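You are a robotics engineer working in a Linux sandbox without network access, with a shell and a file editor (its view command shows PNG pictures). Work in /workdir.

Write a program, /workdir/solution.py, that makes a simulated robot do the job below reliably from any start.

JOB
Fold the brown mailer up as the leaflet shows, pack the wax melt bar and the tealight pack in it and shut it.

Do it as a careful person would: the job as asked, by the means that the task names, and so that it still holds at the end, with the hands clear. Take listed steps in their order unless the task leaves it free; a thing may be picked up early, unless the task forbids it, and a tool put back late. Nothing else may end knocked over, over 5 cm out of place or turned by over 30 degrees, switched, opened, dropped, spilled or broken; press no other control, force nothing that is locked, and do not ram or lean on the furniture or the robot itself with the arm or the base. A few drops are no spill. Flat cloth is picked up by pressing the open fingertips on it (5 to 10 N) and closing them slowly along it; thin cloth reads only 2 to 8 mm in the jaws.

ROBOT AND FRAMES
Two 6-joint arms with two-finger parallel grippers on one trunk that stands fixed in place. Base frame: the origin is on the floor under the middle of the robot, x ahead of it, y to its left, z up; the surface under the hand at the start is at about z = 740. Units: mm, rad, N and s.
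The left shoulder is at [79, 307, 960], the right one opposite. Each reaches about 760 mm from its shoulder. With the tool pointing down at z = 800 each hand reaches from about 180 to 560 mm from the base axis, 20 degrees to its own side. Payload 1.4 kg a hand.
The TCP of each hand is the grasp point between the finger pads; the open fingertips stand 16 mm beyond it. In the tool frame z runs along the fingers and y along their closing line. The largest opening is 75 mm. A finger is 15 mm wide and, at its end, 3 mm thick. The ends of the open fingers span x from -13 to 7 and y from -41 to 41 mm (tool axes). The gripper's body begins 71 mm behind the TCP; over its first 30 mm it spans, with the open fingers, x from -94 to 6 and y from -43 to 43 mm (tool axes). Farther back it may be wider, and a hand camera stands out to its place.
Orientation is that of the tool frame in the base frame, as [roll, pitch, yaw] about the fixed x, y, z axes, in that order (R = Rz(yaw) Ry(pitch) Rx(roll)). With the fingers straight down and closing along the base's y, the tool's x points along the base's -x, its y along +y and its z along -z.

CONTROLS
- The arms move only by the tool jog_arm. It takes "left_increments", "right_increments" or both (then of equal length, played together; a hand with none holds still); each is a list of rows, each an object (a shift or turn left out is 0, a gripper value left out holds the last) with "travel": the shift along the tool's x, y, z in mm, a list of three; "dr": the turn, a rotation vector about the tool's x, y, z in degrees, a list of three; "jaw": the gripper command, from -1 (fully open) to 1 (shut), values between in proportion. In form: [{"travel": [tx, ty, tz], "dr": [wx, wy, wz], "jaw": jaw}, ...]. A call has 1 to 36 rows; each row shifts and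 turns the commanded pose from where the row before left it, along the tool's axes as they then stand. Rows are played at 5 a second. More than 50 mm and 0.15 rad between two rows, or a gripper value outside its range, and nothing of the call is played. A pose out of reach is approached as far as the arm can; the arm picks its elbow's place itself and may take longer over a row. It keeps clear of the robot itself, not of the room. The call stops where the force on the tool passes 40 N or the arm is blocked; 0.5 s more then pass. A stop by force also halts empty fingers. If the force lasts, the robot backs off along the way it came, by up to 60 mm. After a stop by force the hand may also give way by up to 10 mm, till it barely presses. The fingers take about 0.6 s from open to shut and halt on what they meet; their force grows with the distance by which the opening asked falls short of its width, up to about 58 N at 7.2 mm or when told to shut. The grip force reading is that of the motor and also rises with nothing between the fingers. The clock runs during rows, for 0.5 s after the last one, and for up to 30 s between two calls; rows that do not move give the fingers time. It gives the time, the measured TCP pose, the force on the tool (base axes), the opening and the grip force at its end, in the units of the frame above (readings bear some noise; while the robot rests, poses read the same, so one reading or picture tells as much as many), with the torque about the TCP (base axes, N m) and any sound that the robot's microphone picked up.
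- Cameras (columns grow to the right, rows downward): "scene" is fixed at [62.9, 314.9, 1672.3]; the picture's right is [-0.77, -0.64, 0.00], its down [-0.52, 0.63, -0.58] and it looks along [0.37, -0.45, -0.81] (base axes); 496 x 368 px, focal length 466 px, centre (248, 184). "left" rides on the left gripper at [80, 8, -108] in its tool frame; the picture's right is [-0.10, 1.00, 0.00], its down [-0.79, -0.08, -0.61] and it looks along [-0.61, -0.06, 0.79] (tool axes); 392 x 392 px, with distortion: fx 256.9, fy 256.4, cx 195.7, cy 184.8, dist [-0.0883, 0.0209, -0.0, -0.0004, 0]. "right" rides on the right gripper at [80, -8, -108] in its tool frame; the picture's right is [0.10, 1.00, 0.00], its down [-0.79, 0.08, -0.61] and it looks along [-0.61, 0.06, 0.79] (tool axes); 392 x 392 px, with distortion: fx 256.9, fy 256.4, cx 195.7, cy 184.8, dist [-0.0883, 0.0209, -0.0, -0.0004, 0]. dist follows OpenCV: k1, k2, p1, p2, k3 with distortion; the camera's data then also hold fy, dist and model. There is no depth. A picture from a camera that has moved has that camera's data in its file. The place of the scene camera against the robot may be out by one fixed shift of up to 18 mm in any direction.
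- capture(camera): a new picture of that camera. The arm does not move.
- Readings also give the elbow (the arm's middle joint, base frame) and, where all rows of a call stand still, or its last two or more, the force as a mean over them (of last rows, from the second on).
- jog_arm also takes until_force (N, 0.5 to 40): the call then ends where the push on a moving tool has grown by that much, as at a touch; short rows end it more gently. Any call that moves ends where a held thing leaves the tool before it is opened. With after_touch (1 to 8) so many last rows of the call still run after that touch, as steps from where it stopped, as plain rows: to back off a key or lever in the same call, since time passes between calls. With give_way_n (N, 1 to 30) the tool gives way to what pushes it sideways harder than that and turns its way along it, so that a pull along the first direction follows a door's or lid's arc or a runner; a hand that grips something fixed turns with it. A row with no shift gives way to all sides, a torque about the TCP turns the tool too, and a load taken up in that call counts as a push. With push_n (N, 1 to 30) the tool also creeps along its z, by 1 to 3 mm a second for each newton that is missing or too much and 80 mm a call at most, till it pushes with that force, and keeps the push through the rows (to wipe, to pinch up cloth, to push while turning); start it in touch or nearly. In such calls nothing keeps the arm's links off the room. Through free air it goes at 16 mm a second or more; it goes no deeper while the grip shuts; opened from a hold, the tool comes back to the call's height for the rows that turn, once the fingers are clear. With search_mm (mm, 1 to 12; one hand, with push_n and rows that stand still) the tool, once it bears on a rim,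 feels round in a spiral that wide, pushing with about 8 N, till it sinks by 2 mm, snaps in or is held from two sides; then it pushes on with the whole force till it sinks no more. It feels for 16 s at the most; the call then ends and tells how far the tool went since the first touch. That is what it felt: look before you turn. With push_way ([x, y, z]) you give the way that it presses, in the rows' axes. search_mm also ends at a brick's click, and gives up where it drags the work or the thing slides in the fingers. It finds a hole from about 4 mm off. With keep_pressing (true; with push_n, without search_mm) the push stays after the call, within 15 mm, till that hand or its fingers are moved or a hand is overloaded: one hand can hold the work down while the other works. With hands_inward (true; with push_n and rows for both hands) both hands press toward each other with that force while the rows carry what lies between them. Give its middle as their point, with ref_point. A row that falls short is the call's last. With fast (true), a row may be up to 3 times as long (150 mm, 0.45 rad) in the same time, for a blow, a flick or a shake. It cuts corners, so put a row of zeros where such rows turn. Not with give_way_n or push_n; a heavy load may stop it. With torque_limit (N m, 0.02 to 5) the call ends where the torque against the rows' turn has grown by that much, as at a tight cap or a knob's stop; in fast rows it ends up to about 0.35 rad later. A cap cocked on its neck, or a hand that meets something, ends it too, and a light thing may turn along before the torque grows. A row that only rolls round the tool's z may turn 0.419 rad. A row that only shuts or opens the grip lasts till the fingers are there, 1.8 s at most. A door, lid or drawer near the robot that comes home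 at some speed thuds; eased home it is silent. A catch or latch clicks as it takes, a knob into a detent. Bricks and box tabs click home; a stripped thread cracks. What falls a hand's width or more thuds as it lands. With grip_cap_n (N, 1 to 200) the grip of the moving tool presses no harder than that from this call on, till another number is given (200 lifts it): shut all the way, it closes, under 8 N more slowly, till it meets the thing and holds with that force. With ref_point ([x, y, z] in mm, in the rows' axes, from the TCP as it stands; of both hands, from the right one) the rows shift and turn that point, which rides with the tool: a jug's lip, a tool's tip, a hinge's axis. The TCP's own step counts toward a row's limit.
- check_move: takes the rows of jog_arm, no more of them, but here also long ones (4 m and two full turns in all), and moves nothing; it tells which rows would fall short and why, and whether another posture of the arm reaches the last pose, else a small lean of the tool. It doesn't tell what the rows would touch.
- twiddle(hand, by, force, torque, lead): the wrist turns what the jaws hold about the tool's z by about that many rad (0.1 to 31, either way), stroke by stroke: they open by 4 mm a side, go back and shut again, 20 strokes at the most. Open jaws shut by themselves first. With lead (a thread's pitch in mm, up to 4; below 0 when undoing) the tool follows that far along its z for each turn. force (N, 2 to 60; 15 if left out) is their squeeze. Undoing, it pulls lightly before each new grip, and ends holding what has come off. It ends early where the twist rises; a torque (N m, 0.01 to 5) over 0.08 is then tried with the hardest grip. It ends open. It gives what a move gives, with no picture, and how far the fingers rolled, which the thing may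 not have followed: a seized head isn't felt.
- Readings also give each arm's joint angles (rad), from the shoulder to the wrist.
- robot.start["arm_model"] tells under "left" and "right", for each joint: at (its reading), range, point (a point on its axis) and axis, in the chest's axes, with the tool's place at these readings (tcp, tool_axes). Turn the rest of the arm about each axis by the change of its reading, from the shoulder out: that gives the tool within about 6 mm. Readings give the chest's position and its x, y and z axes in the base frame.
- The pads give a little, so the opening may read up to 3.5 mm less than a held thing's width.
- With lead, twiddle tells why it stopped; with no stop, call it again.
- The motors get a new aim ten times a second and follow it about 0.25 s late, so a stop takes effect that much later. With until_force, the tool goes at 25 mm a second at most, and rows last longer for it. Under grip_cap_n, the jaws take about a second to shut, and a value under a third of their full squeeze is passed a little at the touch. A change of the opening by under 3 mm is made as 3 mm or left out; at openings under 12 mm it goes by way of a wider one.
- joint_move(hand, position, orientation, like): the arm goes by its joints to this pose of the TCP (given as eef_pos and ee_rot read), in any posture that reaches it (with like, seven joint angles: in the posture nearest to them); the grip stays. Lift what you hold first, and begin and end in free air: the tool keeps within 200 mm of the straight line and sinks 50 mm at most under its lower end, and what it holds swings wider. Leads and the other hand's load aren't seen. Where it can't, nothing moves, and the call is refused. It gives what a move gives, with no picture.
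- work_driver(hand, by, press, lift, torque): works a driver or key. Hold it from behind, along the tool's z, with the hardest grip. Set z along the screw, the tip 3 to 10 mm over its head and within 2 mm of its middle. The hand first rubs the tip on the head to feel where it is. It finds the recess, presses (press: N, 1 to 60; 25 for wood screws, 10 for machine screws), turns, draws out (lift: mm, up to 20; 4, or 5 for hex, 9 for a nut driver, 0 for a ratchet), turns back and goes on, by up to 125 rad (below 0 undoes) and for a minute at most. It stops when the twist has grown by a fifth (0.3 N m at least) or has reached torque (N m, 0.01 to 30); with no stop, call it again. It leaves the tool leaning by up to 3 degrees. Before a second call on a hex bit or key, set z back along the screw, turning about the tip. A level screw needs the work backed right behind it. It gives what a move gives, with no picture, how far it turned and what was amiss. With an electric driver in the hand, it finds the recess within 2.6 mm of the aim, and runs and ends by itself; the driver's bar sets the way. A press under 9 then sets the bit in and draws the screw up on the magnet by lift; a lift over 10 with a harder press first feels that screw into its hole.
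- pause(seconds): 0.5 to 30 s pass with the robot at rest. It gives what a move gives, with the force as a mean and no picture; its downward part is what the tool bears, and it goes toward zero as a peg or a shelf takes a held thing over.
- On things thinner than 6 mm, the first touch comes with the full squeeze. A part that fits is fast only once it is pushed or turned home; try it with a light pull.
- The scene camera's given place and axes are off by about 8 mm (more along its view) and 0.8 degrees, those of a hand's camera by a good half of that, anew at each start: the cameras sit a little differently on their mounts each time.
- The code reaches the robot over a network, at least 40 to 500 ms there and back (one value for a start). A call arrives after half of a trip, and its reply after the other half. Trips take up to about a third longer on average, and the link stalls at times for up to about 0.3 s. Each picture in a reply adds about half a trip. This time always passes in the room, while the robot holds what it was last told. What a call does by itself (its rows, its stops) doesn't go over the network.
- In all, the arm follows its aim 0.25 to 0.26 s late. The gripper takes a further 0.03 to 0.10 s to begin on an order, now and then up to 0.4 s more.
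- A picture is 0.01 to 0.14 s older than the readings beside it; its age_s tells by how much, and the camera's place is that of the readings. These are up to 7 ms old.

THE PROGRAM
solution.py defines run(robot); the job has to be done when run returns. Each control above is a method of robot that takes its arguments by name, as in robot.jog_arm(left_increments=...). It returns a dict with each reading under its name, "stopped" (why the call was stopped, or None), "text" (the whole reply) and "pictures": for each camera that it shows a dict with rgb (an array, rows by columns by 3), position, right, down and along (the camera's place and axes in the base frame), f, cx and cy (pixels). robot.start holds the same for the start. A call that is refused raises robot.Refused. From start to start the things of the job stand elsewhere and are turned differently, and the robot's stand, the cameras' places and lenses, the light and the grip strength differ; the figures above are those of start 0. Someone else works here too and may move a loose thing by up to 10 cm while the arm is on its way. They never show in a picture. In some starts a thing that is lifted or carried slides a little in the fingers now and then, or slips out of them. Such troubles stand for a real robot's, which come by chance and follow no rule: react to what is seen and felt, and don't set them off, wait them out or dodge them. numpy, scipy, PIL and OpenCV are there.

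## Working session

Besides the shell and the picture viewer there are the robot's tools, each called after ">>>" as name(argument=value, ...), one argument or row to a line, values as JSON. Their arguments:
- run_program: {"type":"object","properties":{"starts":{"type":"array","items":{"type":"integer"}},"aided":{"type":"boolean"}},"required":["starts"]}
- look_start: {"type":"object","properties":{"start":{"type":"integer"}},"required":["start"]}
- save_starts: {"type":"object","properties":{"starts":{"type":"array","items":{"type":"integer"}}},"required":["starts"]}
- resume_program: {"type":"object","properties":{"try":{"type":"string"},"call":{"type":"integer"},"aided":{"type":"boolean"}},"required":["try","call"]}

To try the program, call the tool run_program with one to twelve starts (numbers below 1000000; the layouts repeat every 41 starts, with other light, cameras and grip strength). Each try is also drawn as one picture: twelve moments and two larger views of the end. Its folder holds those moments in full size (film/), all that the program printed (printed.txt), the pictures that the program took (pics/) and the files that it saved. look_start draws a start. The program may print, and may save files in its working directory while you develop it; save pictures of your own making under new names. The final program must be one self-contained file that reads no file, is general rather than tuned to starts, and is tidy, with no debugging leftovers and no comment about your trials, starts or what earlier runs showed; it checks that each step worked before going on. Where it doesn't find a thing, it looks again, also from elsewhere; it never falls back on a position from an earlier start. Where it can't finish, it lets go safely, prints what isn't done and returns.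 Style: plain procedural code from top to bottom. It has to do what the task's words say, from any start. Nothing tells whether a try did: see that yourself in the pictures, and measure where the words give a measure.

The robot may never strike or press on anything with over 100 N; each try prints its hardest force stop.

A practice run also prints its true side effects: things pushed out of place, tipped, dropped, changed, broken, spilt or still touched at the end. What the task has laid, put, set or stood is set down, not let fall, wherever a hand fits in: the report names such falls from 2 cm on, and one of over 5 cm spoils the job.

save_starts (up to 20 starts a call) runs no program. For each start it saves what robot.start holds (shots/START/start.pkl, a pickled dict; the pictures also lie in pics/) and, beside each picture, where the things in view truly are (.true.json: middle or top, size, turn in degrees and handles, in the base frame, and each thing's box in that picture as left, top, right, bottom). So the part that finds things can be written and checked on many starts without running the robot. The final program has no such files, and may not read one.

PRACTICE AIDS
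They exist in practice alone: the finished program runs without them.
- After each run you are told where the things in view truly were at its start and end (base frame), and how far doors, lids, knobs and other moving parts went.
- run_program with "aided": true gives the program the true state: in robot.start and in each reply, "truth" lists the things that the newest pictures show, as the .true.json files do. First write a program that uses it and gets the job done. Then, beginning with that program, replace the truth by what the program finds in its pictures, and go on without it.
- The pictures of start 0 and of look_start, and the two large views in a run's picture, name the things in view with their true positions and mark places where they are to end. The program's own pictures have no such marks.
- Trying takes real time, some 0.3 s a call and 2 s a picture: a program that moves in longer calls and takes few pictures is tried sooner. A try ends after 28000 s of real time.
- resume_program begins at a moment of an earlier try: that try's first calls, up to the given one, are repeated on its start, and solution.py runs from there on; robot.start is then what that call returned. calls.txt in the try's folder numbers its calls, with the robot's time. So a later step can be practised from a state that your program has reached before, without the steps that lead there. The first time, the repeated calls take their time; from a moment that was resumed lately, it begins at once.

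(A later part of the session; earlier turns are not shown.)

>>> run_program(
  starts=[26,8,1,41,2,4,6,7,9,10,11,13],
  aided=true,
)

```text
start 26: the program ran to its end; ended at 991 s after 399 calls; force stops 0; side effects: none; picture: runs/102_start26/film.png
truly, at the start (base frame, mm): brown mailer middle [397.0, -144.0, 741.0], turned -41.0 degrees; wax melt bar middle [391.0, 209.0, 749.0], turned -96.0 degrees; brown mailer inside top [399.0, -141.0, 743.0], turned -41.0 degrees; tealight pack middle [392.0, -364.0, 749.0], turned -92.0 degrees; brown mailer left inner wall middle [254.0, -20.0, 741.0], turned to -0.0 degrees (shut 90.0, open 0.0); brown mailer left wall top middle [280.0, -42.0, 741.0], turned to -0.0 degrees (shut 90.0, open 0.0); brown mailer left outer wall middle [306.0, -65.0, 741.0], turned to -0.0 degrees (shut 90.0, open 0.0); brown mailer left back ear middle [369.0, -11.0, 741.0], turned to 0.0 degrees (shut 90.0, open 0.0); brown mailer left front ear middle [262.0, -134.0, 741.0], turned to -0.0 degrees (shut 90.0, open 0.0); brown mailer left lid wing middle [429.0, 46.0, 741.0], turned to 0.0 degrees (shut 90.0, open 0.0); brown mailer back wall middle [451.0, -81.0, 741.0], turned to -0.0 degrees (shut 90.0, open 0.0); brown mailer front wall middle [342.0, -206.0, 741.0], turned to 0.0 degrees (shut 90.0, open 0.0); brown mailer lid middle [505.0, -19.0, 741.0], turned to -0.0 degrees (shut 90.0, open 0.0); brown mailer tuck flap middle [556.0, 39.0, 741.0], turned to -0.0 degrees (shut 90.0, open 0.0); brown mailer right back ear middle [531.0, -153.0, 741.0], turned to 0.0 degrees (shut 90.0, open 0.0); brown mailer right outer wall middle [487.0, -222.0, 741.0], turned to -0.0 degrees (shut 90.0,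 open 0.0)
truly, at the end (base frame, mm): brown mailer right wall top middle [405.0, -109.0, 805.0], turned to 80.8 degrees (shut 90.0, open 0.0); brown mailer left wall top middle [387.0, 61.0, 805.0], turned to 80.3 degrees (shut 90.0, open 0.0); brown mailer right outer wall middle [406.0, -112.0, 773.0], turned to 89.6 degrees (shut 90.0, open 0.0); brown mailer right lid wing middle [406.0, -98.0, 779.0], turned to 95.6 degrees (shut 90.0, open 0.0); brown mailer right inner wall middle [405.0, -105.0, 775.0], turned to 98.5 degrees (shut 90.0, open 0.0); brown mailer left outer wall middle [387.0, 64.0, 773.0], turned to 89.6 degrees (shut 90.0, open 0.0); brown mailer left inner wall middle [388.0, 57.0, 775.0], turned to 99.0 degrees (shut 90.0, open 0.0); brown mailer left lid wing middle [390.0, 47.0, 780.0], turned to 103.2 degrees (shut 90.0, open 0.0); brown mailer lid middle [397.0, -24.0, 802.0], turned to 91.5 degrees (shut 90.0, open 0.0); brown mailer front wall middle [345.0, -30.0, 773.0], turned to 89.2 degrees (shut 90.0, open 0.0); brown mailer tuck flap middle [348.0, -29.0, 772.0], turned to 88.1 degrees (shut 90.0, open 0.0); brown mailer back wall middle [447.0, -19.0, 773.0], turned to 91.2 degrees (shut 90.0, open 0.0); lavender pane middle [553.0, 420.0, 807.0], turned -90.0 degrees; heather pane middle [673.0, 420.0, 807.0], turned -90.0 degrees; heather pane middle [553.0, 545.0, 807.0], turned -90.0 degrees
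truly, parts that move: brown mailer left inner wall turns from 90 (shut) to 0 (open) degrees: -0 at the start, -0 to 109.8 on the way, 99 at the end; brown mailer left wall top turns from 90 (shut) to 0 (open) degrees: -0 at the start, -0 to 92.4 on the way, 80.3 at the end; brown mailer left outer wall turns from 90 (shut) to 0 (open) degrees: -0 at the start, -0 to 90.7 on the way, 89.6 at the end; brown mailer left back ear turns from 90 (shut) to 0 (open) degrees: 0 at the start, -0.7 to 144.7 on the way, 89.4 at the end; brown mailer left front ear turns from 90 (shut) to 0 (open) degrees: -0 at the start, -25.8 to 139.2 on the way, 89.5 at the end; brown mailer left lid wing turns from 90 (shut) to 0 (open) degrees: 0 at the start, 0 to 172 on the way, 103.2 at the end; brown mailer back wall turns from 90 (shut) to 0 (open) degrees: -0 at the start, -0 to 105.4 on the way, 91.2 at the end; brown mailer front wall turns from 90 (shut) to 0 (open) degrees: 0 at the start, 0 to 145.8 on the way, 89.2 at the end
pack_wax: the wax melt bar is not between the fingers
END

start 8: the program ran to its end; ended at 766 s after 376 calls; force stops 0; side effects: none; picture: runs/102_start8/film.png
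truly, at the start (base frame, mm): brown mailer middle [450.0, 124.0, 741.0], turned -66.0 degrees; wax melt bar middle [454.0, 403.0, 749.0], turned -87.0 degrees; brown mailer inside top [454.0, 125.0, 743.0], turned -66.0 degrees; tealight pack middle [427.0, -265.0, 749.0], turned -88.0 degrees; brown mailer right front ear middle [419.0, -8.0, 741.0], turned to -0.0 degrees (shut 90.0, open 0.0); brown mailer front wall middle [375.0, 90.0, 741.0], turned to 0.0 degrees (shut 90.0, open 0.0); brown mailer right outer wall middle [499.0, 14.0, 741.0], turned to -0.0 degrees (shut 90.0, open 0.0); brown mailer right wall top middle [513.0, -18.0, 741.0], turned to -0.0 degrees (shut 90.0, open 0.0); brown mailer left front ear middle [332.0, 189.0, 741.0], turned to -0.0 degrees (shut 90.0, open 0.0); brown mailer right inner wall middle [527.0, -49.0, 741.0], turned to -0.0 degrees (shut 90.0, open 0.0); brown mailer left outer wall middle [402.0, 233.0, 741.0], turned to -0.0 degrees (shut 90.0, open 0.0); brown mailer right back ear middle [568.0, 58.0, 741.0], turned to 0.0 degrees (shut 90.0, open 0.0); brown mailer left inner wall middle [374.0, 296.0, 741.0], turned to -0.0 degrees (shut 90.0, open 0.0); brown mailer back wall middle [526.0, 157.0, 741.0], turned to -0.0 degrees (shut 90.0, open 0.0); brown mailer left wall top middle [387.0, 265.0, 741.0], turned to -0.0 degrees (shut 90.0, open 0.0); brown mailer left back ear middle [481.0, 255.0, 741.0], turned to 0.0 degrees (shut 90.0, open 0.0)
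truly, at the end (base frame, mm): brown mailer right wall top middle [413.0, -102.0, 805.0], turned to 80.1 degrees (shut 90.0, open 0.0); brown mailer left wall top middle [385.0, 66.0, 805.0], turned to 79.8 degrees (shut 90.0, open 0.0); brown mailer right outer wall middle [414.0, -105.0, 773.0], turned to 89.6 degrees (shut 90.0, open 0.0); brown mailer right inner wall middle [413.0, -98.0, 775.0], turned to 99.2 degrees (shut 90.0, open 0.0); brown mailer right lid wing middle [413.0, -91.0, 779.0], turned to 98.0 degrees (shut 90.0, open 0.0); brown mailer left outer wall middle [385.0, 69.0, 773.0], turned to 89.6 degrees (shut 90.0, open 0.0); brown mailer lid middle [400.0, -18.0, 802.0], turned to 91.5 degrees (shut 90.0, open 0.0); brown mailer left inner wall middle [386.0, 62.0, 775.0], turned to 99.4 degrees (shut 90.0, open 0.0); brown mailer left lid wing middle [389.0, 53.0, 780.0], turned to 103.1 degrees (shut 90.0, open 0.0); brown mailer front wall middle [348.0, -27.0, 773.0], turned to 89.2 degrees (shut 90.0, open 0.0); brown mailer tuck flap middle [351.0, -26.0, 772.0], turned to 88.1 degrees (shut 90.0, open 0.0); brown mailer back wall middle [450.0, -10.0, 773.0], turned to 91.2 degrees (shut 90.0, open 0.0)
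truly, parts that move: brown mailer right front ear turns from 90 (shut) to 0 (open) degrees: -0 at the start, -27.9 to 145.7 on the way, 89.5 at the end; brown mailer front wall turns from 90 (shut) to 0 (open) degrees: 0 at the start, 0 to 146.9 on the way, 89.2 at the end; brown mailer right outer wall turns from 90 (shut) to 0 (open) degrees: -0 at the start, -0 to 90.4 on the way, 89.6 at the end; brown mailer right wall top turns from 90 (shut) to 0 (open) degrees: -0 at the start, -0.2 to 99.3 on the way, 80.1 at the end; brown mailer left front ear turns from 90 (shut) to 0 (open) degrees: -0 at the start, -27.9 to 145.2 on the way, 89.5 at the end; brown mailer right inner wall turns from 90 (shut) to 0 (open) degrees: -0 at the start, -0.3 to 110.8 on the way, 99.2 at the end; brown mailer left outer wall turns from 90 (shut) to 0 (open) degrees: -0 at the start, -0 to 90.4 on the way, 89.6 at the end; brown mailer right back ear turns from 90 (shut) to 0 (open) degrees: 0 at the start, -5.7 to 143.4 on the way, 89.5 at the end
END

start 1: the program ran to its end; ended at 857 s after 393 calls; force stops 1, the hardest at 40 N; side effects: none; picture: runs/102_start1/film.png
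truly, at the start (base frame, mm): brown mailer middle [310.0, -194.0, 741.0], turned -85.0 degrees; wax melt bar middle [412.0, 173.0, 749.0], turned -110.0 degrees; brown mailer inside top [314.0, -194.0, 743.0], turned -85.0 degrees; tealight pack middle [425.0, -410.0, 749.0], turned -106.0 degrees; brown mailer right wall top middle [323.0, -348.0, 741.0], turned to -0.0 degrees (shut 90.0, open 0.0); brown mailer right outer wall middle [320.0, -314.0, 741.0], turned to -0.0 degrees (shut 90.0, open 0.0); brown mailer right inner wall middle [325.0, -382.0, 741.0], turned to -0.0 degrees (shut 90.0, open 0.0); brown mailer right back ear middle [400.0, -295.0, 741.0], turned to 0.0 degrees (shut 90.0, open 0.0); brown mailer right front ear middle [238.0, -308.0, 741.0], turned to -0.0 degrees (shut 90.0, open 0.0); brown mailer right lid wing middle [482.0, -281.0, 741.0], turned to 0.0 degrees (shut 90.0, open 0.0); brown mailer back wall middle [393.0, -188.0, 741.0], turned to -0.0 degrees (shut 90.0, open 0.0); brown mailer front wall middle [228.0, -201.0, 741.0], turned to 0.0 degrees (shut 90.0, open 0.0); lavender pane middle [553.0, 370.0, 807.0], turned -90.0 degrees; brown mailer lid middle [474.0, -181.0, 741.0], turned to -0.0 degrees (shut 90.0, open 0.0); heather pane middle [553.0, 495.0, 807.0], turned -90.0 degrees; brown mailer left back ear middle [383.0, -80.0, 741.0], turned to 0.0 degrees (shut 90.0, open 0.0)
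truly, at the end (base frame, mm): brown mailer right wall top middle [402.0, -130.0, 805.0], turned to 79.4 degrees (shut 90.0, open 0.0); brown mailer right lid wing middle [401.0, -119.0, 783.0], turned to 97.4 degrees (shut 90.0, open 0.0); brown mailer right outer wall middle [402.0, -133.0, 773.0], turned to 89.7 degrees (shut 90.0, open 0.0); brown mailer right inner wall middle [401.0, -126.0, 775.0], turned to 99.8 degrees (shut 90.0, open 0.0); brown mailer lid middle [394.0, -45.0, 806.0], turned to 87.4 degrees (shut 90.0, open 0.0); brown mailer left wall top middle [386.0, 40.0, 805.0], turned to 78.6 degrees (shut 90.0, open 0.0); brown mailer tuck flap middle [345.0, -49.0, 779.0], turned to 92.2 degrees (shut 90.0, open 0.0); brown mailer front wall middle [342.0, -50.0, 773.0], turned to 89.2 degrees (shut 90.0, open 0.0); brown mailer left outer wall middle [386.0, 43.0, 773.0], turned to 89.7 degrees (shut 90.0, open 0.0); brown mailer left inner wall middle [387.0, 36.0, 775.0], turned to 100.7 degrees (shut 90.0, open 0.0); brown mailer left lid wing middle [387.0, 27.0, 783.0], turned to 103.2 degrees (shut 90.0, open 0.0); brown mailer back wall middle [445.0, -40.0, 773.0], turned to 91.2 degrees (shut 90.0, open 0.0)
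truly, parts that move: brown mailer right wall top turns from 90 (shut) to 0 (open) degrees: -0 at the start, -0.1 to 99.3 on the way, 79.4 at the end; brown mailer right outer wall turns from 90 (shut) to 0 (open) degrees: -0 at the start, -0 to 90.4 on the way, 89.7 at the end; brown mailer right inner wall turns from 90 (shut) to 0 (open) degrees: -0 at the start, -0 to 110.1 on the way, 99.8 at the end; brown mailer right back ear turns from 90 (shut) to 0 (open) degrees: 0 at the start, -5.1 to 138 on the way, 89.5 at the end; brown mailer right front ear turns from 90 (shut) to 0 (open) degrees: -0 at the start, -18.4 to 146.7 on the way, 89.5 at the end; brown mailer right lid wing turns from 90 (shut) to 0 (open) degrees: 0 at the start, 0 to 164.2 on the way, 97.4 at the end; brown mailer back wall turns from 90 (shut) to 0 (open) degrees: -0 at the start, -0 to 104.6 on the way, 91.2 at the end; brown mailer front wall turns from 90 (shut) to 0 (open) degrees: 0 at the start, 0 to 143.1 on the way, 89.2 at the end
shut_lid: the flap panel does not stay folded
END

start 41: the program ran to its end; ended at 845 s after 419 calls; force stops 0; side effects: none; picture: runs/102_start41/film.png
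truly, at the start (base frame, mm): brown mailer middle [413.0, -96.0, 741.0], turned -75.0 degrees; wax melt bar middle [420.0, 176.0, 749.0], turned -83.0 degrees; brown mailer inside top [417.0, -95.0, 743.0], turned -75.0 degrees; tealight pack middle [465.0, -420.0, 749.0], turned -99.0 degrees; lavender pane middle [603.0, 370.0, 807.0], turned -90.0 degrees; heather pane middle [603.0, 495.0, 807.0], turned -90.0 degrees; brown mailer left inner wall middle [364.0, 86.0, 741.0], turned to -0.0 degrees (shut 90.0, open 0.0); brown mailer right inner wall middle [462.0, -278.0, 741.0], turned to -0.0 degrees (shut 90.0, open 0.0); brown mailer right front ear middle [362.0, -221.0, 741.0], turned to -0.0 degrees (shut 90.0, open 0.0); brown mailer left wall top middle [373.0, 54.0, 741.0], turned to -0.0 degrees (shut 90.0, open 0.0); brown mailer right wall top middle [454.0, -245.0, 741.0], turned to -0.0 degrees (shut 90.0, open 0.0)
truly, at the end (base frame, mm): brown mailer middle [398.0, -57.0, 741.0], turned -83.0 degrees; brown mailer right wall top middle [408.0, -142.0, 805.0], turned to 88.2 degrees (shut 90.0, open 0.0); brown mailer right front ear middle [378.0, -145.0, 773.0], turned to 89.4 degrees (shut 90.0, open 0.0); brown mailer right lid wing middle [407.0, -131.0, 781.0], turned to 95.6 degrees (shut 90.0, open 0.0); brown mailer right outer wall middle [408.0, -145.0, 773.0], turned to 89.6 degrees (shut 90.0, open 0.0); brown mailer right inner wall middle [408.0, -138.0, 774.0], turned to 91.1 degrees (shut 90.0, open 0.0); brown mailer lid middle [398.0, -57.0, 804.0], turned to 89.0 degrees (shut 90.0, open 0.0); brown mailer tuck flap middle [349.0, -63.0, 776.0], turned to 90.3 degrees (shut 90.0, open 0.0); brown mailer front wall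 middle [345.0, -63.0, 773.0], turned to 86.7 degrees (shut 90.0, open 0.0); brown mailer left wall top middle [388.0, 28.0, 805.0], turned to 78.5 degrees (shut 90.0, open 0.0); brown mailer left front ear middle [314.0, 28.0, 770.0], turned to -64.4 degrees (shut 90.0, open 0.0); brown mailer left outer wall middle [387.0, 31.0, 773.0], turned to 89.6 degrees (shut 90.0, open 0.0); brown mailer left inner wall middle [388.0, 24.0, 775.0], turned to 100.7 degrees (shut 90.0, open 0.0); brown mailer back wall middle [448.0, -51.0, 773.0], turned to 91.1 degrees (shut 90.0, open 0.0); brown mailer left lid wing middle [390.0, 14.0, 782.0], turned to 103.1 degrees (shut 90.0, open 0.0); lavender pane middle [603.0, 370.0, 807.0], turned -90.0 degrees
truly, parts that move: brown mailer left inner wall turns from 90 (shut) to 0 (open) degrees: -0 at the start, -0.1 to 110.9 on the way, 100.7 at the end; brown mailer right inner wall turns from 90 (shut) to 0 (open) degrees: -0 at the start, -5.8 to 111.4 on the way, 91.1 at the end; brown mailer right front ear turns from 90 (shut) to 0 (open) degrees: -0 at the start, -29.4 to 167.3 on the way, 89.4 at the end; brown mailer left wall top turns from 90 (shut) to 0 (open) degrees: -0 at the start, -0.1 to 91.3 on the way, 78.5 at the end; brown mailer right wall top turns from 90 (shut) to 0 (open) degrees: -0 at the start, -3.5 to 88.3 on the way, 88.2 at the end; brown mailer front wall turns from 90 (shut) to 0 (open) degrees: 0 at the start, 0 to 147.5 on the way, 86.7 at the end; brown mailer right outer wall turns from 90 (shut) to 0 (open) degrees: -0 at the start, -0 to 90.4 on the way, 89.6 at the end; brown mailer left front ear turns from 90 (shut) to 0 (open) degrees: -0 at the start, -70.4 to 0.2 on the way, -64.4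 at the end
shut_lid: the flap panel does not stay folded
END

start 2: the program ran to its end; ended at 931 s after 419 calls; force stops 0; side effects: none; picture: runs/102_start2/film.png
truly, at the start (base frame, mm): brown mailer middle [287.0, -116.0, 741.0], turned -115.0 degrees; wax melt bar middle [368.0, 229.0, 749.0], turned -93.0 degrees; brown mailer inside top [290.0, -118.0, 743.0], turned -115.0 degrees; tealight pack middle [355.0, -368.0, 749.0], turned -83.0 degrees; brown mailer left front ear middle [259.0, 16.0, 741.0], turned to -0.0 degrees (shut 90.0, open 0.0); brown mailer left outer wall middle [338.0, -7.0, 741.0], turned to -0.0 degrees (shut 90.0, open 0.0); brown mailer left wall top middle [353.0, 24.0, 741.0], turned to -0.0 degrees (shut 90.0, open 0.0); brown mailer left inner wall middle [367.0, 55.0, 741.0], turned to -0.0 degrees (shut 90.0, open 0.0); brown mailer front wall middle [212.0, -81.0, 741.0], turned to 0.0 degrees (shut 90.0, open 0.0); brown mailer right back ear middle [315.0, -248.0, 741.0], turned to 0.0 degrees (shut 90.0, open 0.0); brown mailer right wall top middle [221.0, -256.0, 741.0], turned to -0.0 degrees (shut 90.0, open 0.0); brown mailer right outer wall middle [236.0, -225.0, 741.0], turned to -0.0 degrees (shut 90.0, open 0.0); brown mailer right inner wall middle [206.0, -287.0, 741.0], turned to -0.0 degrees (shut 90.0, open 0.0); brown mailer left back ear middle [406.0, -53.0, 741.0], turned to 0.0 degrees (shut 90.0, open 0.0); brown mailer right lid wing middle [393.0, -277.0, 741.0], turned to 0.0 degrees (shut 90.0, open 0.0); brown mailer right front ear middle [167.0, -179.0, 741.0], turned to -0.0 degrees (shut 90.0, open 0.0)
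truly, at the end (base frame, mm): brown mailer right wall top middle [403.0, -100.0, 805.0], turned to 80.7 degrees (shut 90.0, open 0.0); brown mailer left wall top middle [387.0, 70.0, 805.0], turned to 79.5 degrees (shut 90.0, open 0.0); brown mailer right outer wall middle [403.0, -103.0, 773.0], turned to 89.6 degrees (shut 90.0, open 0.0); brown mailer right lid wing middle [404.0, -89.0, 779.0], turned to 94.8 degrees (shut 90.0, open 0.0); brown mailer right inner wall middle [403.0, -96.0, 775.0], turned to 98.5 degrees (shut 90.0, open 0.0); brown mailer left outer wall middle [386.0, 73.0, 773.0], turned to 89.7 degrees (shut 90.0, open 0.0); brown mailer left inner wall middle [387.0, 66.0, 775.0], turned to 99.7 degrees (shut 90.0, open 0.0); brown mailer lid middle [395.0, -15.0, 802.0], turned to 91.5 degrees (shut 90.0, open 0.0); brown mailer front wall middle [343.0, -20.0, 773.0], turned to 89.2 degrees (shut 90.0, open 0.0); brown mailer tuck flap middle [346.0, -19.0, 772.0], turned to 88.1 degrees (shut 90.0, open 0.0); brown mailer back wall middle [445.0, -10.0, 773.0], turned to 91.2 degrees (shut 90.0, open 0.0); lavender pane middle [503.0, 420.0, 807.0], turned -90.0 degrees; heather pane middle [503.0, 545.0, 807.0], turned -90.0 degrees; mailer leaflet middle [731.0, -78.0, 873.0], turned -91.0 degrees
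truly, parts that move: brown mailer left front ear turns from 90 (shut) to 0 (open) degrees: -0 at the start, -26.1 to 140.6 on the way, 89.5 at the end; brown mailer left outer wall turns from 90 (shut) to 0 (open) degrees: -0 at the start, -0 to 90.4 on the way, 89.7 at the end; brown mailer left wall top turns from 90 (shut) to 0 (open) degrees: -0 at the start, -0 to 91 on the way, 79.5 at the end; brown mailer left inner wall turns from 90 (shut) to 0 (open) degrees: -0 at the start, -0 to 110.5 on the way, 99.7 at the end; brown mailer front wall turns from 90 (shut) to 0 (open) degrees: 0 at the start, 0 to 145.9 on the way, 89.2 at the end; brown mailer right back ear turns from 90 (shut) to 0 (open) degrees: 0 at the start, -1.8 to 138 on the way, 89.5 at the end; brown mailer right wall top turns from 90 (shut) to 0 (open) degrees: -0 at the start, -0.9 to 99 on the way, 80.7 at the end; brown mailer right outer wall turns from 90 (shut) to 0 (open) degrees: -0 at the start, -0 to 90.4 on the way, 89.6 at the end
start_front_crease: the front panel does not stay folded
END

start 4: the program ran to its end; ended at 896 s after 385 calls; force stops 0; side effects: none; picture: runs/102_start4/film.png
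truly, at the start (base frame, mm): brown mailer middle [423.0, -18.0, 741.0], turned -112.0 degrees; wax melt bar middle [430.0, 238.0, 749.0], turned -112.0 degrees; brown mailer inside top [426.0, -19.0, 743.0], turned -112.0 degrees; tealight pack middle [419.0, -413.0, 749.0], turned -92.0 degrees; brown mailer left front ear middle [388.0, 113.0, 741.0], turned to -0.0 degrees (shut 90.0, open 0.0); brown mailer front wall middle [346.0, 14.0, 741.0], turned to 0.0 degrees (shut 90.0, open 0.0); brown mailer left outer wall middle [468.0, 93.0, 741.0], turned to -0.0 degrees (shut 90.0, open 0.0); brown mailer left wall top middle [482.0, 125.0, 741.0], turned to -0.0 degrees (shut 90.0, open 0.0); brown mailer left inner wall middle [494.0, 157.0, 741.0], turned to -0.0 degrees (shut 90.0, open 0.0); brown mailer right front ear middle [306.0, -86.0, 741.0], turned to -0.0 degrees (shut 90.0, open 0.0); brown mailer right inner wall middle [351.0, -192.0, 741.0], turned to -0.0 degrees (shut 90.0, open 0.0); brown mailer right wall top middle [364.0, -161.0, 741.0], turned to -0.0 degrees (shut 90.0, open 0.0); brown mailer right outer wall middle [377.0, -129.0, 741.0], turned to -0.0 degrees (shut 90.0, open 0.0); brown mailer left back ear middle [539.0, 51.0, 741.0], turned to 0.0 degrees (shut 90.0, open 0.0); brown mailer back wall middle [499.0, -50.0, 741.0], turned to -0.0 degrees (shut 90.0, open 0.0); brown mailer right back ear middle [457.0, -148.0, 741.0], turned to 0.0 degrees (shut 90.0, open 0.0)
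truly, at the end (base frame, mm): brown mailer right wall top middle [406.0, -110.0, 805.0], turned to 80.7 degrees (shut 90.0, open 0.0); brown mailer right lid wing middle [404.0, -100.0, 784.0], turned to 96.2 degrees (shut 90.0, open 0.0); brown mailer left wall top middle [386.0, 59.0, 805.0], turned to 79.5 degrees (shut 90.0, open 0.0); brown mailer right outer wall middle [406.0, -114.0, 773.0], turned to 89.6 degrees (shut 90.0, open 0.0); brown mailer right inner wall middle [406.0, -107.0, 775.0], turned to 98.6 degrees (shut 90.0, open 0.0); brown mailer lid middle [396.0, -26.0, 807.0], turned to 85.7 degrees (shut 90.0, open 0.0); brown mailer left outer wall middle [385.0, 62.0, 773.0], turned to 89.7 degrees (shut 90.0, open 0.0); brown mailer left lid wing middle [387.0, 45.0, 785.0], turned to 103.2 degrees (shut 90.0, open 0.0); brown mailer left inner wall middle [386.0, 55.0, 775.0], turned to 99.8 degrees (shut 90.0, open 0.0); brown mailer tuck flap middle [347.0, -32.0, 782.0], turned to 93.8 degrees (shut 90.0, open 0.0); brown mailer front wall middle [344.0, -32.0, 773.0], turned to 89.3 degrees (shut 90.0, open 0.0); brown mailer back wall middle [446.0, -20.0, 773.0], turned to 91.2 degrees (shut 90.0, open 0.0)
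truly, parts that move: brown mailer left front ear turns from 90 (shut) to 0 (open) degrees: -0 at the start, -21.1 to 141.5 on the way, 89.5 at the end; brown mailer front wall turns from 90 (shut) to 0 (open) degrees: 0 at the start, 0 to 144.1 on the way, 89.3 at the end; brown mailer left outer wall turns from 90 (shut) to 0 (open) degrees: -0 at the start, -0 to 90.5 on the way, 89.7 at the end; brown mailer left wall top turns from 90 (shut) to 0 (open) degrees: -0 at the start, -0.2 to 92.1 on the way, 79.5 at the end; brown mailer left inner wall turns from 90 (shut) to 0 (open) degrees: -0 at the start, -0.1 to 111.1 on the way, 99.8 at the end; brown mailer right front ear turns from 90 (shut) to 0 (open) degrees: -0 at the start, -21.1 to 148.3 on the way, 89.5 at the end; brown mailer right inner wall turns from 90 (shut) to 0 (open) degrees: -0 at the start, -0 to 110.5 on the way, 98.6 at the end; brown mailer right wall top turns from 90 (shut) to 0 (open) degrees: -0 at the start, -0.1 to 99.3 on the way, 80.7 at the end
shut_lid: the flap panel does not stay folded
END

start 6: the program ran to its end; ended at 777 s after 391 calls; force stops 0; side effects: none; picture: runs/102_start6/film.png
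truly, at the start (base frame, mm): brown mailer middle [393.0, -81.0, 741.0], turned -98.0 degrees; wax melt bar middle [472.0, 248.0, 749.0], turned -64.0 degrees; brown mailer inside top [396.0, -82.0, 743.0], turned -98.0 degrees; tealight pack middle [449.0, -391.0, 749.0], turned -88.0 degrees; brown mailer left front ear middle [327.0, 36.0, 741.0], turned to -0.0 degrees (shut 90.0, open 0.0); brown mailer left wall top middle [414.0, 72.0, 741.0], turned to -0.0 degrees (shut 90.0, open 0.0); brown mailer left outer wall middle [409.0, 37.0, 741.0], turned to -0.0 degrees (shut 90.0, open 0.0); brown mailer left inner wall middle [419.0, 105.0, 741.0], turned to -0.0 degrees (shut 90.0, open 0.0); brown mailer front wall middle [311.0, -70.0, 741.0], turned to 0.0 degrees (shut 90.0, open 0.0); brown mailer left back ear middle [488.0, 14.0, 741.0], turned to 0.0 degrees (shut 90.0, open 0.0); brown mailer back wall middle [475.0, -93.0, 741.0], turned to -0.0 degrees (shut 90.0, open 0.0); brown mailer right front ear middle [297.0, -177.0, 741.0], turned to -0.0 degrees (shut 90.0, open 0.0); brown mailer left lid wing middle [569.0, -5.0, 741.0], turned to 0.0 degrees (shut 90.0, open 0.0); brown mailer right outer wall middle [376.0, -200.0, 741.0], turned to -0.0 degrees (shut 90.0, open 0.0); brown mailer lid middle [555.0, -104.0, 741.0], turned to -0.0 degrees (shut 90.0, open 0.0); brown mailer right inner wall middle [366.0, -268.0, 741.0], turned to -0.0 degrees (shut 90.0, open 0.0)
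truly, at the end (base frame, mm): brown mailer right wall top middle [408.0, -100.0, 804.0], turned to 93.4 degrees (shut 90.0, open 0.0); brown mailer left wall top middle [392.0, 69.0, 805.0], turned to 79.0 degrees (shut 90.0, open 0.0); brown mailer right outer wall middle [409.0, -104.0, 773.0], turned to 89.6 degrees (shut 90.0, open 0.0); brown mailer right lid wing middle [409.0, -90.0, 779.0], turned to 94.5 degrees (shut 90.0, open 0.0); brown mailer right inner wall middle [408.0, -96.0, 773.0], turned to 85.9 degrees (shut 90.0, open 0.0); brown mailer left outer wall middle [392.0, 73.0, 773.0], turned to 89.7 degrees (shut 90.0, open 0.0); brown mailer left inner wall middle [392.0, 66.0, 775.0], turned to 100.2 degrees (shut 90.0, open 0.0); brown mailer left lid wing middle [395.0, 56.0, 780.0], turned to 103.1 degrees (shut 90.0, open 0.0); brown mailer lid middle [400.0, -15.0, 802.0], turned to 91.5 degrees (shut 90.0, open 0.0); brown mailer front wall middle [348.0, -20.0, 773.0], turned to 89.2 degrees (shut 90.0, open 0.0); brown mailer tuck flap middle [351.0, -20.0, 772.0], turned to 88.1 degrees (shut 90.0, open 0.0); brown mailer back wall middle [451.0, -11.0, 773.0], turned to 91.2 degrees (shut 90.0, open 0.0); lavender pane middle [603.0, 420.0, 807.0], turned -90.0 degrees
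truly, parts that move: brown mailer left front ear turns from 90 (shut) to 0 (open) degrees: -0 at the start, -23.3 to 141 on the way, 89.5 at the end; brown mailer left wall top turns from 90 (shut) to 0 (open) degrees: -0 at the start, -0.2 to 89.5 on the way, 79 at the end; brown mailer left outer wall turns from 90 (shut) to 0 (open) degrees: -0 at the start, -0 to 90.9 on the way, 89.7 at the end; brown mailer left inner wall turns from 90 (shut) to 0 (open) degrees: -0 at the start, -0.1 to 111.1 on the way, 100.2 at the end; brown mailer front wall turns from 90 (shut) to 0 (open) degrees: 0 at the start, 0 to 144.9 on the way, 89.2 at the end; brown mailer left back ear turns from 90 (shut) to 0 (open) degrees: 0 at the start, -4.5 to 141.3 on the way, 89.5 at the end; brown mailer back wall turns from 90 (shut) to 0 (open) degrees: -0 at the start, -0 to 104.5 on the way, 91.2 at the end; brown mailer right front ear turns from 90 (shut) to 0 (open) degrees: -0 at the start, -23.3 to 149.4 on the way, 89.4 at the end
END

start 7: the program ran to its end; ended at 837 s after 397 calls; force stops 0; side effects: none; picture: runs/102_start7/film.png
truly, at the start (base frame, mm): brown mailer middle [336.0, -43.0, 741.0], turned -77.0 degrees; wax melt bar middle [386.0, 268.0, 749.0], turned -85.0 degrees; brown mailer inside top [340.0, -42.0, 743.0], turned -77.0 degrees; tealight pack middle [418.0, -358.0, 749.0], turned -127.0 degrees; brown mailer left front ear middle [232.0, 44.0, 741.0], turned to -0.0 degrees (shut 90.0, open 0.0); brown mailer left outer wall middle [309.0, 74.0, 741.0], turned to -0.0 degrees (shut 90.0, open 0.0); brown mailer left wall top middle [301.0, 108.0, 741.0], turned to -0.0 degrees (shut 90.0, open 0.0);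 brown mailer left inner wall middle [294.0, 142.0, 741.0], turned to -0.0 degrees (shut 90.0, open 0.0); brown mailer front wall middle [255.0, -61.0, 741.0], turned to 0.0 degrees (shut 90.0, open 0.0); brown mailer left back ear middle [391.0, 80.0, 741.0], turned to 0.0 degrees (shut 90.0, open 0.0); brown mailer back wall middle [417.0, -24.0, 741.0], turned to -0.0 degrees (shut 90.0, open 0.0); brown mailer left lid wing middle [474.0, 92.0, 741.0], turned to 0.0 degrees (shut 90.0, open 0.0); brown mailer right front ear middle [280.0, -166.0, 741.0], turned to -0.0 degrees (shut 90.0, open 0.0); brown mailer right outer wall middle [362.0, -160.0, 741.0], turned to -0.0 degrees (shut 90.0, open 0.0); brown mailer lid middle [496.0, -6.0, 741.0], turned to -0.0 degrees (shut 90.0, open 0.0); brown mailer right back ear middle [439.0, -129.0, 741.0], turned to 0.0 degrees (shut 90.0, open 0.0)
truly, at the end (base frame, mm): brown mailer right wall top middle [398.0, -105.0, 805.0], turned to 80.0 degrees (shut 90.0, open 0.0); brown mailer left wall top middle [380.0, 64.0, 805.0], turned to 79.9 degrees (shut 90.0, open 0.0); brown mailer right outer wall middle [399.0, -109.0, 773.0], turned to 89.6 degrees (shut 90.0, open 0.0); brown mailer right lid wing middle [399.0, -94.0, 779.0], turned to 96.4 degrees (shut 90.0, open 0.0); brown mailer right inner wall middle [398.0, -101.0, 775.0], turned to 99.3 degrees (shut 90.0, open 0.0); brown mailer left outer wall middle [379.0, 67.0, 773.0], turned to 89.6 degrees (shut 90.0, open 0.0); brown mailer left inner wall middle [380.0, 60.0, 775.0], turned to 99.4 degrees (shut 90.0, open 0.0); brown mailer lid middle [389.0, -21.0, 802.0], turned to 91.5 degrees (shut 90.0, open 0.0); brown mailer front wall middle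 [337.0, -26.0, 773.0], turned to 89.2 degrees (shut 90.0, open 0.0); brown mailer tuck flap middle [340.0, -26.0, 772.0], turned to 88.1 degrees (shut 90.0, open 0.0); brown mailer back wall middle [440.0, -15.0, 773.0], turned to 91.2 degrees (shut 90.0, open 0.0); lavender pane middle [553.0, 420.0, 807.0], turned -90.0 degrees; heather pane middle [673.0, 420.0, 807.0], turned -90.0 degrees
truly, parts that move: brown mailer left front ear turns from 90 (shut) to 0 (open) degrees: -0 at the start, -24.5 to 142.6 on the way, 89.5 at the end; brown mailer left outer wall turns from 90 (shut) to 0 (open) degrees: -0 at the start, -0 to 91.3 on the way, 89.6 at the end; brown mailer left wall top turns from 90 (shut) to 0 (open) degrees: -0 at the start, -0 to 93.9 on the way, 79.9 at the end; brown mailer left inner wall turns from 90 (shut) to 0 (open) degrees: -0 at the start, -0 to 110.2 on the way, 99.4 at the end; brown mailer front wall turns from 90 (shut) to 0 (open) degrees: 0 at the start, 0 to 145.4 on the way, 89.2 at the end; brown mailer left back ear turns from 90 (shut) to 0 (open) degrees: 0 at the start, -2.5 to 146.3 on the way, 89.5 at the end; brown mailer back wall turns from 90 (shut) to 0 (open) degrees: -0 at the start, -0 to 101.8 on the way, 91.2 at the end; brown mailer left lid wing turns from 90 (shut) to 0 (open) degrees: 0 at the start, 0 to 172 on the way, 103.2 at the end
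pack_wax: the wax melt bar is not between the fingers
END

start 9: the program ran to its end; ended at 894 s after 381 calls; force stops 0; side effects: none; picture: runs/102_start9/film.png
truly, at the start (base frame, mm): brown mailer middle [360.0, -29.0, 741.0], turned -89.0 degrees; wax melt bar middle [401.0, 260.0, 749.0], turned -82.0 degrees; brown mailer inside top [364.0, -29.0, 743.0], turned -89.0 degrees; tealight pack middle [421.0, -362.0, 749.0], turned -75.0 degrees; brown mailer left front ear middle [277.0, 77.0, 741.0], turned to -0.0 degrees (shut 90.0, open 0.0); brown mailer front wall middle [277.0, -30.0, 741.0], turned to 0.0 degrees (shut 90.0, open 0.0); brown mailer left outer wall middle [359.0, 91.0, 741.0], turned to -0.0 degrees (shut 90.0, open 0.0); brown mailer left wall top middle [358.0, 126.0, 741.0], turned to -0.0 degrees (shut 90.0, open 0.0); brown mailer left inner wall middle [358.0, 159.0, 741.0], turned to -0.0 degrees (shut 90.0, open 0.0); brown mailer left back ear middle [440.0, 79.0, 741.0], turned to 0.0 degrees (shut 90.0, open 0.0); brown mailer right front ear middle [280.0, -138.0, 741.0], turned to -0.0 degrees (shut 90.0, open 0.0); brown mailer back wall middle [443.0, -28.0, 741.0], turned to -0.0 degrees (shut 90.0, open 0.0); brown mailer right outer wall middle [362.0, -149.0, 741.0], turned to -0.0 degrees (shut 90.0, open 0.0); brown mailer left lid wing middle [523.0, 73.0, 741.0], turned to 0.0 degrees (shut 90.0, open 0.0); brown mailer right wall top middle [362.0, -184.0, 741.0], turned to -0.0 degrees (shut 90.0, open 0.0); brown mailer right back ear middle [443.0, -136.0, 741.0], turned to 0.0 degrees (shut 90.0, open 0.0)
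truly, at the end (base frame, mm): brown mailer right wall top middle [403.0, -110.0, 805.0], turned to 79.8 degrees (shut 90.0, open 0.0); brown mailer left wall top middle [385.0, 59.0, 805.0], turned to 81.5 degrees (shut 90.0, open 0.0); brown mailer right outer wall middle [403.0, -114.0, 773.0], turned to 89.6 degrees (shut 90.0, open 0.0); brown mailer right lid wing middle [404.0, -101.0, 779.0], turned to 91.8 degrees (shut 90.0, open 0.0); brown mailer right inner wall middle [403.0, -107.0, 775.0], turned to 99.4 degrees (shut 90.0, open 0.0); brown mailer left outer wall middle [384.0, 62.0, 773.0], turned to 89.6 degrees (shut 90.0, open 0.0); brown mailer left inner wall middle [385.0, 55.0, 775.0], turned to 97.7 degrees (shut 90.0, open 0.0); brown mailer lid middle [394.0, -26.0, 802.0], turned to 91.5 degrees (shut 90.0, open 0.0); brown mailer front wall middle [342.0, -31.0, 773.0], turned to 89.2 degrees (shut 90.0, open 0.0); brown mailer tuck flap middle [345.0, -31.0, 772.0], turned to 88.1 degrees (shut 90.0, open 0.0); brown mailer back wall middle [444.0, -20.0, 773.0], turned to 91.2 degrees (shut 90.0, open 0.0); lavender pane middle [553.0, 420.0, 807.0], turned -90.0 degrees; heather pane middle [673.0, 420.0, 807.0], turned -90.0 degrees
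truly, parts that move: brown mailer left front ear turns from 90 (shut) to 0 (open) degrees: -0 at the start, -19.1 to 142.1 on the way, 89.5 at the end; brown mailer front wall turns from 90 (shut) to 0 (open) degrees: 0 at the start, 0 to 143.5 on the way, 89.2 at the end; brown mailer left outer wall turns from 90 (shut) to 0 (open) degrees: -0 at the start, -0 to 90.9 on the way, 89.6 at the end; brown mailer left wall top turns from 90 (shut) to 0 (open) degrees: -0 at the start, -0 to 91.8 on the way, 81.5 at the end; brown mailer left inner wall turns from 90 (shut) to 0 (open) degrees: -0 at the start, -0 to 110.9 on the way, 97.7 at the end; brown mailer left back ear turns from 90 (shut) to 0 (open) degrees: 0 at the start, -1.2 to 138.7 on the way, 89.5 at the end; brown mailer right front ear turns from 90 (shut) to 0 (open) degrees: -0 at the start, -19.1 to 148.4 on the way, 89.5 at the end; brown mailer back wall turns from 90 (shut) to 0 (open) degrees: -0 at the start, -0 to 100.8 on the way, 91.2 at the end
END

start 10: the program ran to its end; ended at 765 s after 373 calls; force stops 0; side effects: none; picture: runs/102_start10/film.png
truly, at the start (base frame, mm): brown mailer middle [452.0, 112.0, 741.0], turned -62.0 degrees; wax melt bar middle [474.0, 361.0, 749.0], turned -99.0 degrees; brown mailer inside top [455.0, 113.0, 743.0], turned -62.0 degrees; tealight pack middle [438.0, -280.0, 749.0], turned -98.0 degrees; brown mailer left inner wall middle [363.0, 278.0, 741.0], turned to -0.0 degrees (shut 90.0, open 0.0); brown mailer left wall top middle [379.0, 248.0, 741.0], turned to -0.0 degrees (shut 90.0, open 0.0); brown mailer left outer wall middle [395.0, 218.0, 741.0], turned to -0.0 degrees (shut 90.0, open 0.0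); lavender pane middle [603.0, 520.0, 807.0], turned -90.0 degrees; brown mailer left front ear middle [329.0, 168.0, 741.0], turned to -0.0 degrees (shut 90.0, open 0.0); brown mailer left back ear middle [473.0, 245.0, 741.0], turned to 0.0 degrees (shut 90.0, open 0.0); heather pane middle [603.0, 645.0, 807.0], turned -90.0 degrees
truly, at the end (base frame, mm): brown mailer right wall top middle [401.0, -108.0, 805.0], turned to 80.0 degrees (shut 90.0, open 0.0); brown mailer left wall top middle [385.0, 62.0, 805.0], turned to 79.7 degrees (shut 90.0, open 0.0); brown mailer right outer wall middle [401.0, -111.0, 773.0], turned to 89.6 degrees (shut 90.0, open 0.0); brown mailer right inner wall middle [401.0, -104.0, 775.0], turned to 99.3 degrees (shut 90.0, open 0.0); brown mailer right lid wing middle [402.0, -97.0, 779.0], turned to 97.0 degrees (shut 90.0, open 0.0); brown mailer left outer wall middle [385.0, 65.0, 773.0], turned to 89.6 degrees (shut 90.0, open 0.0); brown mailer left inner wall middle [386.0, 58.0, 775.0], turned to 99.5 degrees (shut 90.0, open 0.0); brown mailer lid middle [393.0, -23.0, 802.0], turned to 91.5 degrees (shut 90.0, open 0.0); brown mailer front wall middle [341.0, -28.0, 773.0], turned to 89.2 degrees (shut 90.0, open 0.0); brown mailer tuck flap middle [344.0, -28.0, 772.0], turned to 88.1 degrees (shut 90.0, open 0.0); brown mailer back wall middle [444.0, -18.0, 773.0], turned to 91.2 degrees (shut 90.0, open 0.0)
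truly, parts that move: brown mailer left inner wall turns from 90 (shut) to 0 (open) degrees: -0 at the start, -0.1 to 110.9 on the way, 99.5 at the end; brown mailer left wall top turns from 90 (shut) to 0 (open) degrees: -0 at the start, -0.1 to 93.6 on the way, 79.7 at the end; brown mailer left outer wall turns from 90 (shut) to 0 (open) degrees: -0 at the start, -0 to 90.4 on the way, 89.6 at the end; brown mailer left front ear turns from 90 (shut) to 0 (open) degrees: -0 at the start, -18.8 to 145 on the way, 89.5 at the end; brown mailer left back ear turns from 90 (shut) to 0 (open) degrees: 0 at the start, -2.9 to 139.7 on the way, 89.5 at the end; brown mailer front wall turns from 90 (shut) to 0 (open) degrees: 0 at the start, 0 to 143.3 on the way, 89.2 at the end; brown mailer right front ear turns from 90 (shut) to 0 (open) degrees: -0 at the start, -18.8 to 148 on the way, 89.5 at the end; brown mailer back wall turns from 90 (shut) to 0 (open) degrees: -0 at the start, -0 to 101.7 on the way, 91.2 at the end
END

start 11: the program ran to its end; ended at 789 s after 394 calls; force stops 0; side effects: none; picture: runs/102_start11/film.png
truly, at the start (base frame, mm): brown mailer middle [313.0, -119.0, 741.0], turned -126.0 degrees; wax melt bar middle [361.0, 231.0, 749.0], turned -115.0 degrees; brown mailer inside top [316.0, -121.0, 743.0], turned -126.0 degrees; tealight pack middle [377.0, -415.0, 749.0], turned -91.0 degrees; brown mailer right back ear middle [316.0, -254.0, 741.0], turned to 0.0 degrees (shut 90.0, open 0.0); brown mailer left front ear middle [310.0, 16.0, 741.0], turned to -0.0 degrees (shut 90.0, open 0.0); brown mailer right lid wing middle [387.0, -296.0, 741.0], turned to 0.0 degrees (shut 90.0, open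 0.0); brown mailer right outer wall middle [242.0, -216.0, 741.0], turned to -0.0 degrees (shut 90.0, open 0.0); brown mailer right wall top middle [222.0, -244.0, 741.0], turned to -0.0 degrees (shut 90.0, open 0.0); brown mailer front wall middle [246.0, -70.0, 741.0], turned to 0.0 degrees (shut 90.0, open 0.0); brown mailer right inner wall middle [202.0, -271.0, 741.0], turned to -0.0 degrees (shut 90.0, open 0.0); brown mailer left outer wall middle [384.0, -22.0, 741.0], turned to -0.0 degrees (shut 90.0, open 0.0); brown mailer left wall top middle [404.0, 6.0, 741.0], turned to -0.0 degrees (shut 90.0, open 0.0); brown mailer back wall middle [380.0, -168.0, 741.0], turned to -0.0 degrees (shut 90.0, open 0.0); brown mailer lid middle [446.0, -215.0, 741.0], turned to -0.0 degrees (shut 90.0, open 0.0); brown mailer left inner wall middle [424.0, 34.0, 741.0], turned to -0.0 degrees (shut 90.0, open 0.0)
truly, at the end (base frame, mm): brown mailer right wall top middle [408.0, -96.0, 805.0], turned to 79.9 degrees (shut 90.0, open 0.0); brown mailer left wall top middle [391.0, 74.0, 805.0], turned to 79.2 degrees (shut 90.0, open 0.0); brown mailer right lid wing middle [407.0, -86.0, 782.0], turned to 95.2 degrees (shut 90.0, open 0.0); brown mailer right outer wall middle [408.0, -99.0, 773.0], turned to 89.6 degrees (shut 90.0, open 0.0); brown mailer right inner wall middle [407.0, -92.0, 775.0], turned to 99.4 degrees (shut 90.0, open 0.0); brown mailer left outer wall middle [391.0, 77.0, 773.0], turned to 89.7 degrees (shut 90.0, open 0.0); brown mailer left lid wing middle [392.0, 60.0, 783.0], turned to 103.2 degrees (shut 90.0, open 0.0); brown mailer left inner wall middle [391.0, 70.0, 775.0], turned to 100.0 degrees (shut 90.0, open 0.0); brown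 mailer lid middle [400.0, -11.0, 805.0], turned to 88.3 degrees (shut 90.0, open 0.0); brown mailer tuck flap middle [351.0, -16.0, 777.0], turned to 91.3 degrees (shut 90.0, open 0.0); brown mailer front wall middle [348.0, -16.0, 773.0], turned to 89.2 degrees (shut 90.0, open 0.0); brown mailer back wall middle [450.0, -6.0, 773.0], turned to 91.1 degrees (shut 90.0, open 0.0); lavender pane middle [503.0, 420.0, 807.0], turned -90.0 degrees; heather pane middle [623.0, 420.0, 807.0], turned -90.0 degrees; mailer leaflet middle [716.0, -101.0, 873.0], turned -93.0 degrees
truly, parts that move: brown mailer right back ear turns from 90 (shut) to 0 (open) degrees: 0 at the start, -1 to 136.7 on the way, 89.5 at the end; brown mailer left front ear turns from 90 (shut) to 0 (open) degrees: -0 at the start, -19.8 to 141.9 on the way, 89.5 at the end; brown mailer right lid wing turns from 90 (shut) to 0 (open) degrees: 0 at the start, 0 to 160.5 on the way, 95.2 at the end; brown mailer right outer wall turns from 90 (shut) to 0 (open) degrees: -0 at the start, -0 to 90.4 on the way, 89.6 at the end; brown mailer right wall top turns from 90 (shut) to 0 (open) degrees: -0 at the start, -0.9 to 99.2 on the way, 79.9 at the end; brown mailer front wall turns from 90 (shut) to 0 (open) degrees: 0 at the start, 0 to 143.7 on the way, 89.2 at the end; brown mailer right inner wall turns from 90 (shut) to 0 (open) degrees: -0 at the start, -0.3 to 110.9 on the way, 99.4 at the end; brown mailer left outer wall turns from 90 (shut) to 0 (open) degrees: -0 at the start, -0 to 90.6 on the way, 89.7 at the end
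shut_lid: the flap panel does not stay folded
END

start 13: the program ran to its end; ended at 855 s after 425 calls; force stops 0; side effects: none; picture: runs/102_start13/film.png
truly, at the start (base frame, mm): brown mailer middle [363.0, -36.0, 741.0], turned -131.0 degrees; wax melt bar middle [414.0, 246.0, 749.0], turned -91.0 degrees; brown mailer inside top [366.0, -39.0, 743.0], turned -131.0 degrees; tealight pack middle [379.0, -358.0, 749.0], turned -68.0 degrees; brown mailer front wall middle [301.0, 18.0, 741.0], turned to 0.0 degrees (shut 90.0, open 0.0); brown mailer left front ear middle [373.0, 98.0, 741.0], turned to -0.0 degrees (shut 90.0, open 0.0); brown mailer right front ear middle [231.0, -63.0, 741.0], turned to -0.0 degrees (shut 90.0, open 0.0); brown mailer left outer wall middle [442.0, 54.0, 741.0], turned to -0.0 degrees (shut 90.0, open 0.0); brown mailer right outer wall middle [284.0, -126.0, 741.0], turned to -0.0 degrees (shut 90.0, open 0.0); brown mailer left wall top middle [465.0, 80.0, 741.0], turned to -0.0 degrees (shut 90.0, open 0.0); brown mailer right wall top middle [261.0, -153.0, 741.0], turned to -0.0 degrees (shut 90.0, open 0.0); brown mailer back wall middle [426.0, -91.0, 741.0], turned to -0.0 degrees (shut 90.0, open 0.0); brown mailer left inner wall middle [488.0, 106.0, 741.0], turned to -0.0 degrees (shut 90.0, open 0.0); brown mailer left back ear middle [496.0, -9.0, 741.0], turned to 0.0 degrees (shut 90.0, open 0.0); brown mailer right inner wall middle [239.0, -178.0, 741.0], turned to -0.0 degrees (shut 90.0, open 0.0); brown mailer right back ear middle [354.0, -171.0, 741.0], turned to 0.0 degrees (shut 90.0, open 0.0)
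truly, at the end (base frame, mm): brown mailer left wall top middle [380.0, 82.0, 805.0], turned to 90.1 degrees (shut 90.0, open 0.0); brown mailer right wall top middle [402.0, -87.0, 805.0], turned to 80.4 degrees (shut 90.0, open 0.0); brown mailer left outer wall middle [380.0, 86.0, 773.0], turned to 89.6 degrees (shut 90.0, open 0.0); brown mailer right outer wall middle [402.0, -90.0, 773.0], turned to 89.6 degrees (shut 90.0, open 0.0); brown mailer right lid wing middle [402.0, -79.0, 779.0], turned to 89.2 degrees (shut 90.0, open 0.0); brown mailer right inner wall middle [401.0, -83.0, 775.0], turned to 98.8 degrees (shut 90.0, open 0.0); brown mailer left inner wall middle [381.0, 79.0, 774.0], turned to 89.3 degrees (shut 90.0, open 0.0); brown mailer left lid wing middle [384.0, 69.0, 780.0], turned to 103.1 degrees (shut 90.0, open 0.0); brown mailer lid middle [391.0, -2.0, 802.0], turned to 91.5 degrees (shut 90.0, open 0.0); brown mailer front wall middle [340.0, -9.0, 773.0], turned to 89.2 degrees (shut 90.0, open 0.0); brown mailer tuck flap middle [343.0, -8.0, 772.0], turned to 88.1 degrees (shut 90.0, open 0.0); brown mailer back wall middle [442.0, 4.0, 773.0], turned to 91.2 degrees (shut 90.0, open 0.0); lavender pane middle [553.0, 420.0, 807.0], turned -90.0 degrees
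truly, parts that move: brown mailer front wall turns from 90 (shut) to 0 (open) degrees: 0 at the start, 0 to 143.2 on the way, 89.2 at the end; brown mailer left front ear turns from 90 (shut) to 0 (open) degrees: -0 at the start, -18.5 to 142.8 on the way, 89.4 at the end; brown mailer right front ear turns from 90 (shut) to 0 (open) degrees: -0 at the start, -18.5 to 146.8 on the way, 89.5 at the end; brown mailer left outer wall turns from 90 (shut) to 0 (open) degrees: -0 at the start, -0 to 90.4 on the way, 89.6 at the end; brown mailer right outer wall turns from 90 (shut) to 0 (open) degrees: -0 at the start, -0 to 90.4 on the way, 89.6 at the end; brown mailer left wall top turns from 90 (shut) to 0 (open) degrees: -0 at the start, -0.1 to 91.9 on the way, 90.1 at the end; brown mailer right wall top turns from 90 (shut) to 0 (open) degrees: -0 at the start, -0.1 to 99.2 on the way, 80.4 at the end; brown mailer back wall turns from 90 (shut) to 0 (open) degrees: -0 at the start, -0 to 101.6 on the way, 91.2 at the end
END
```

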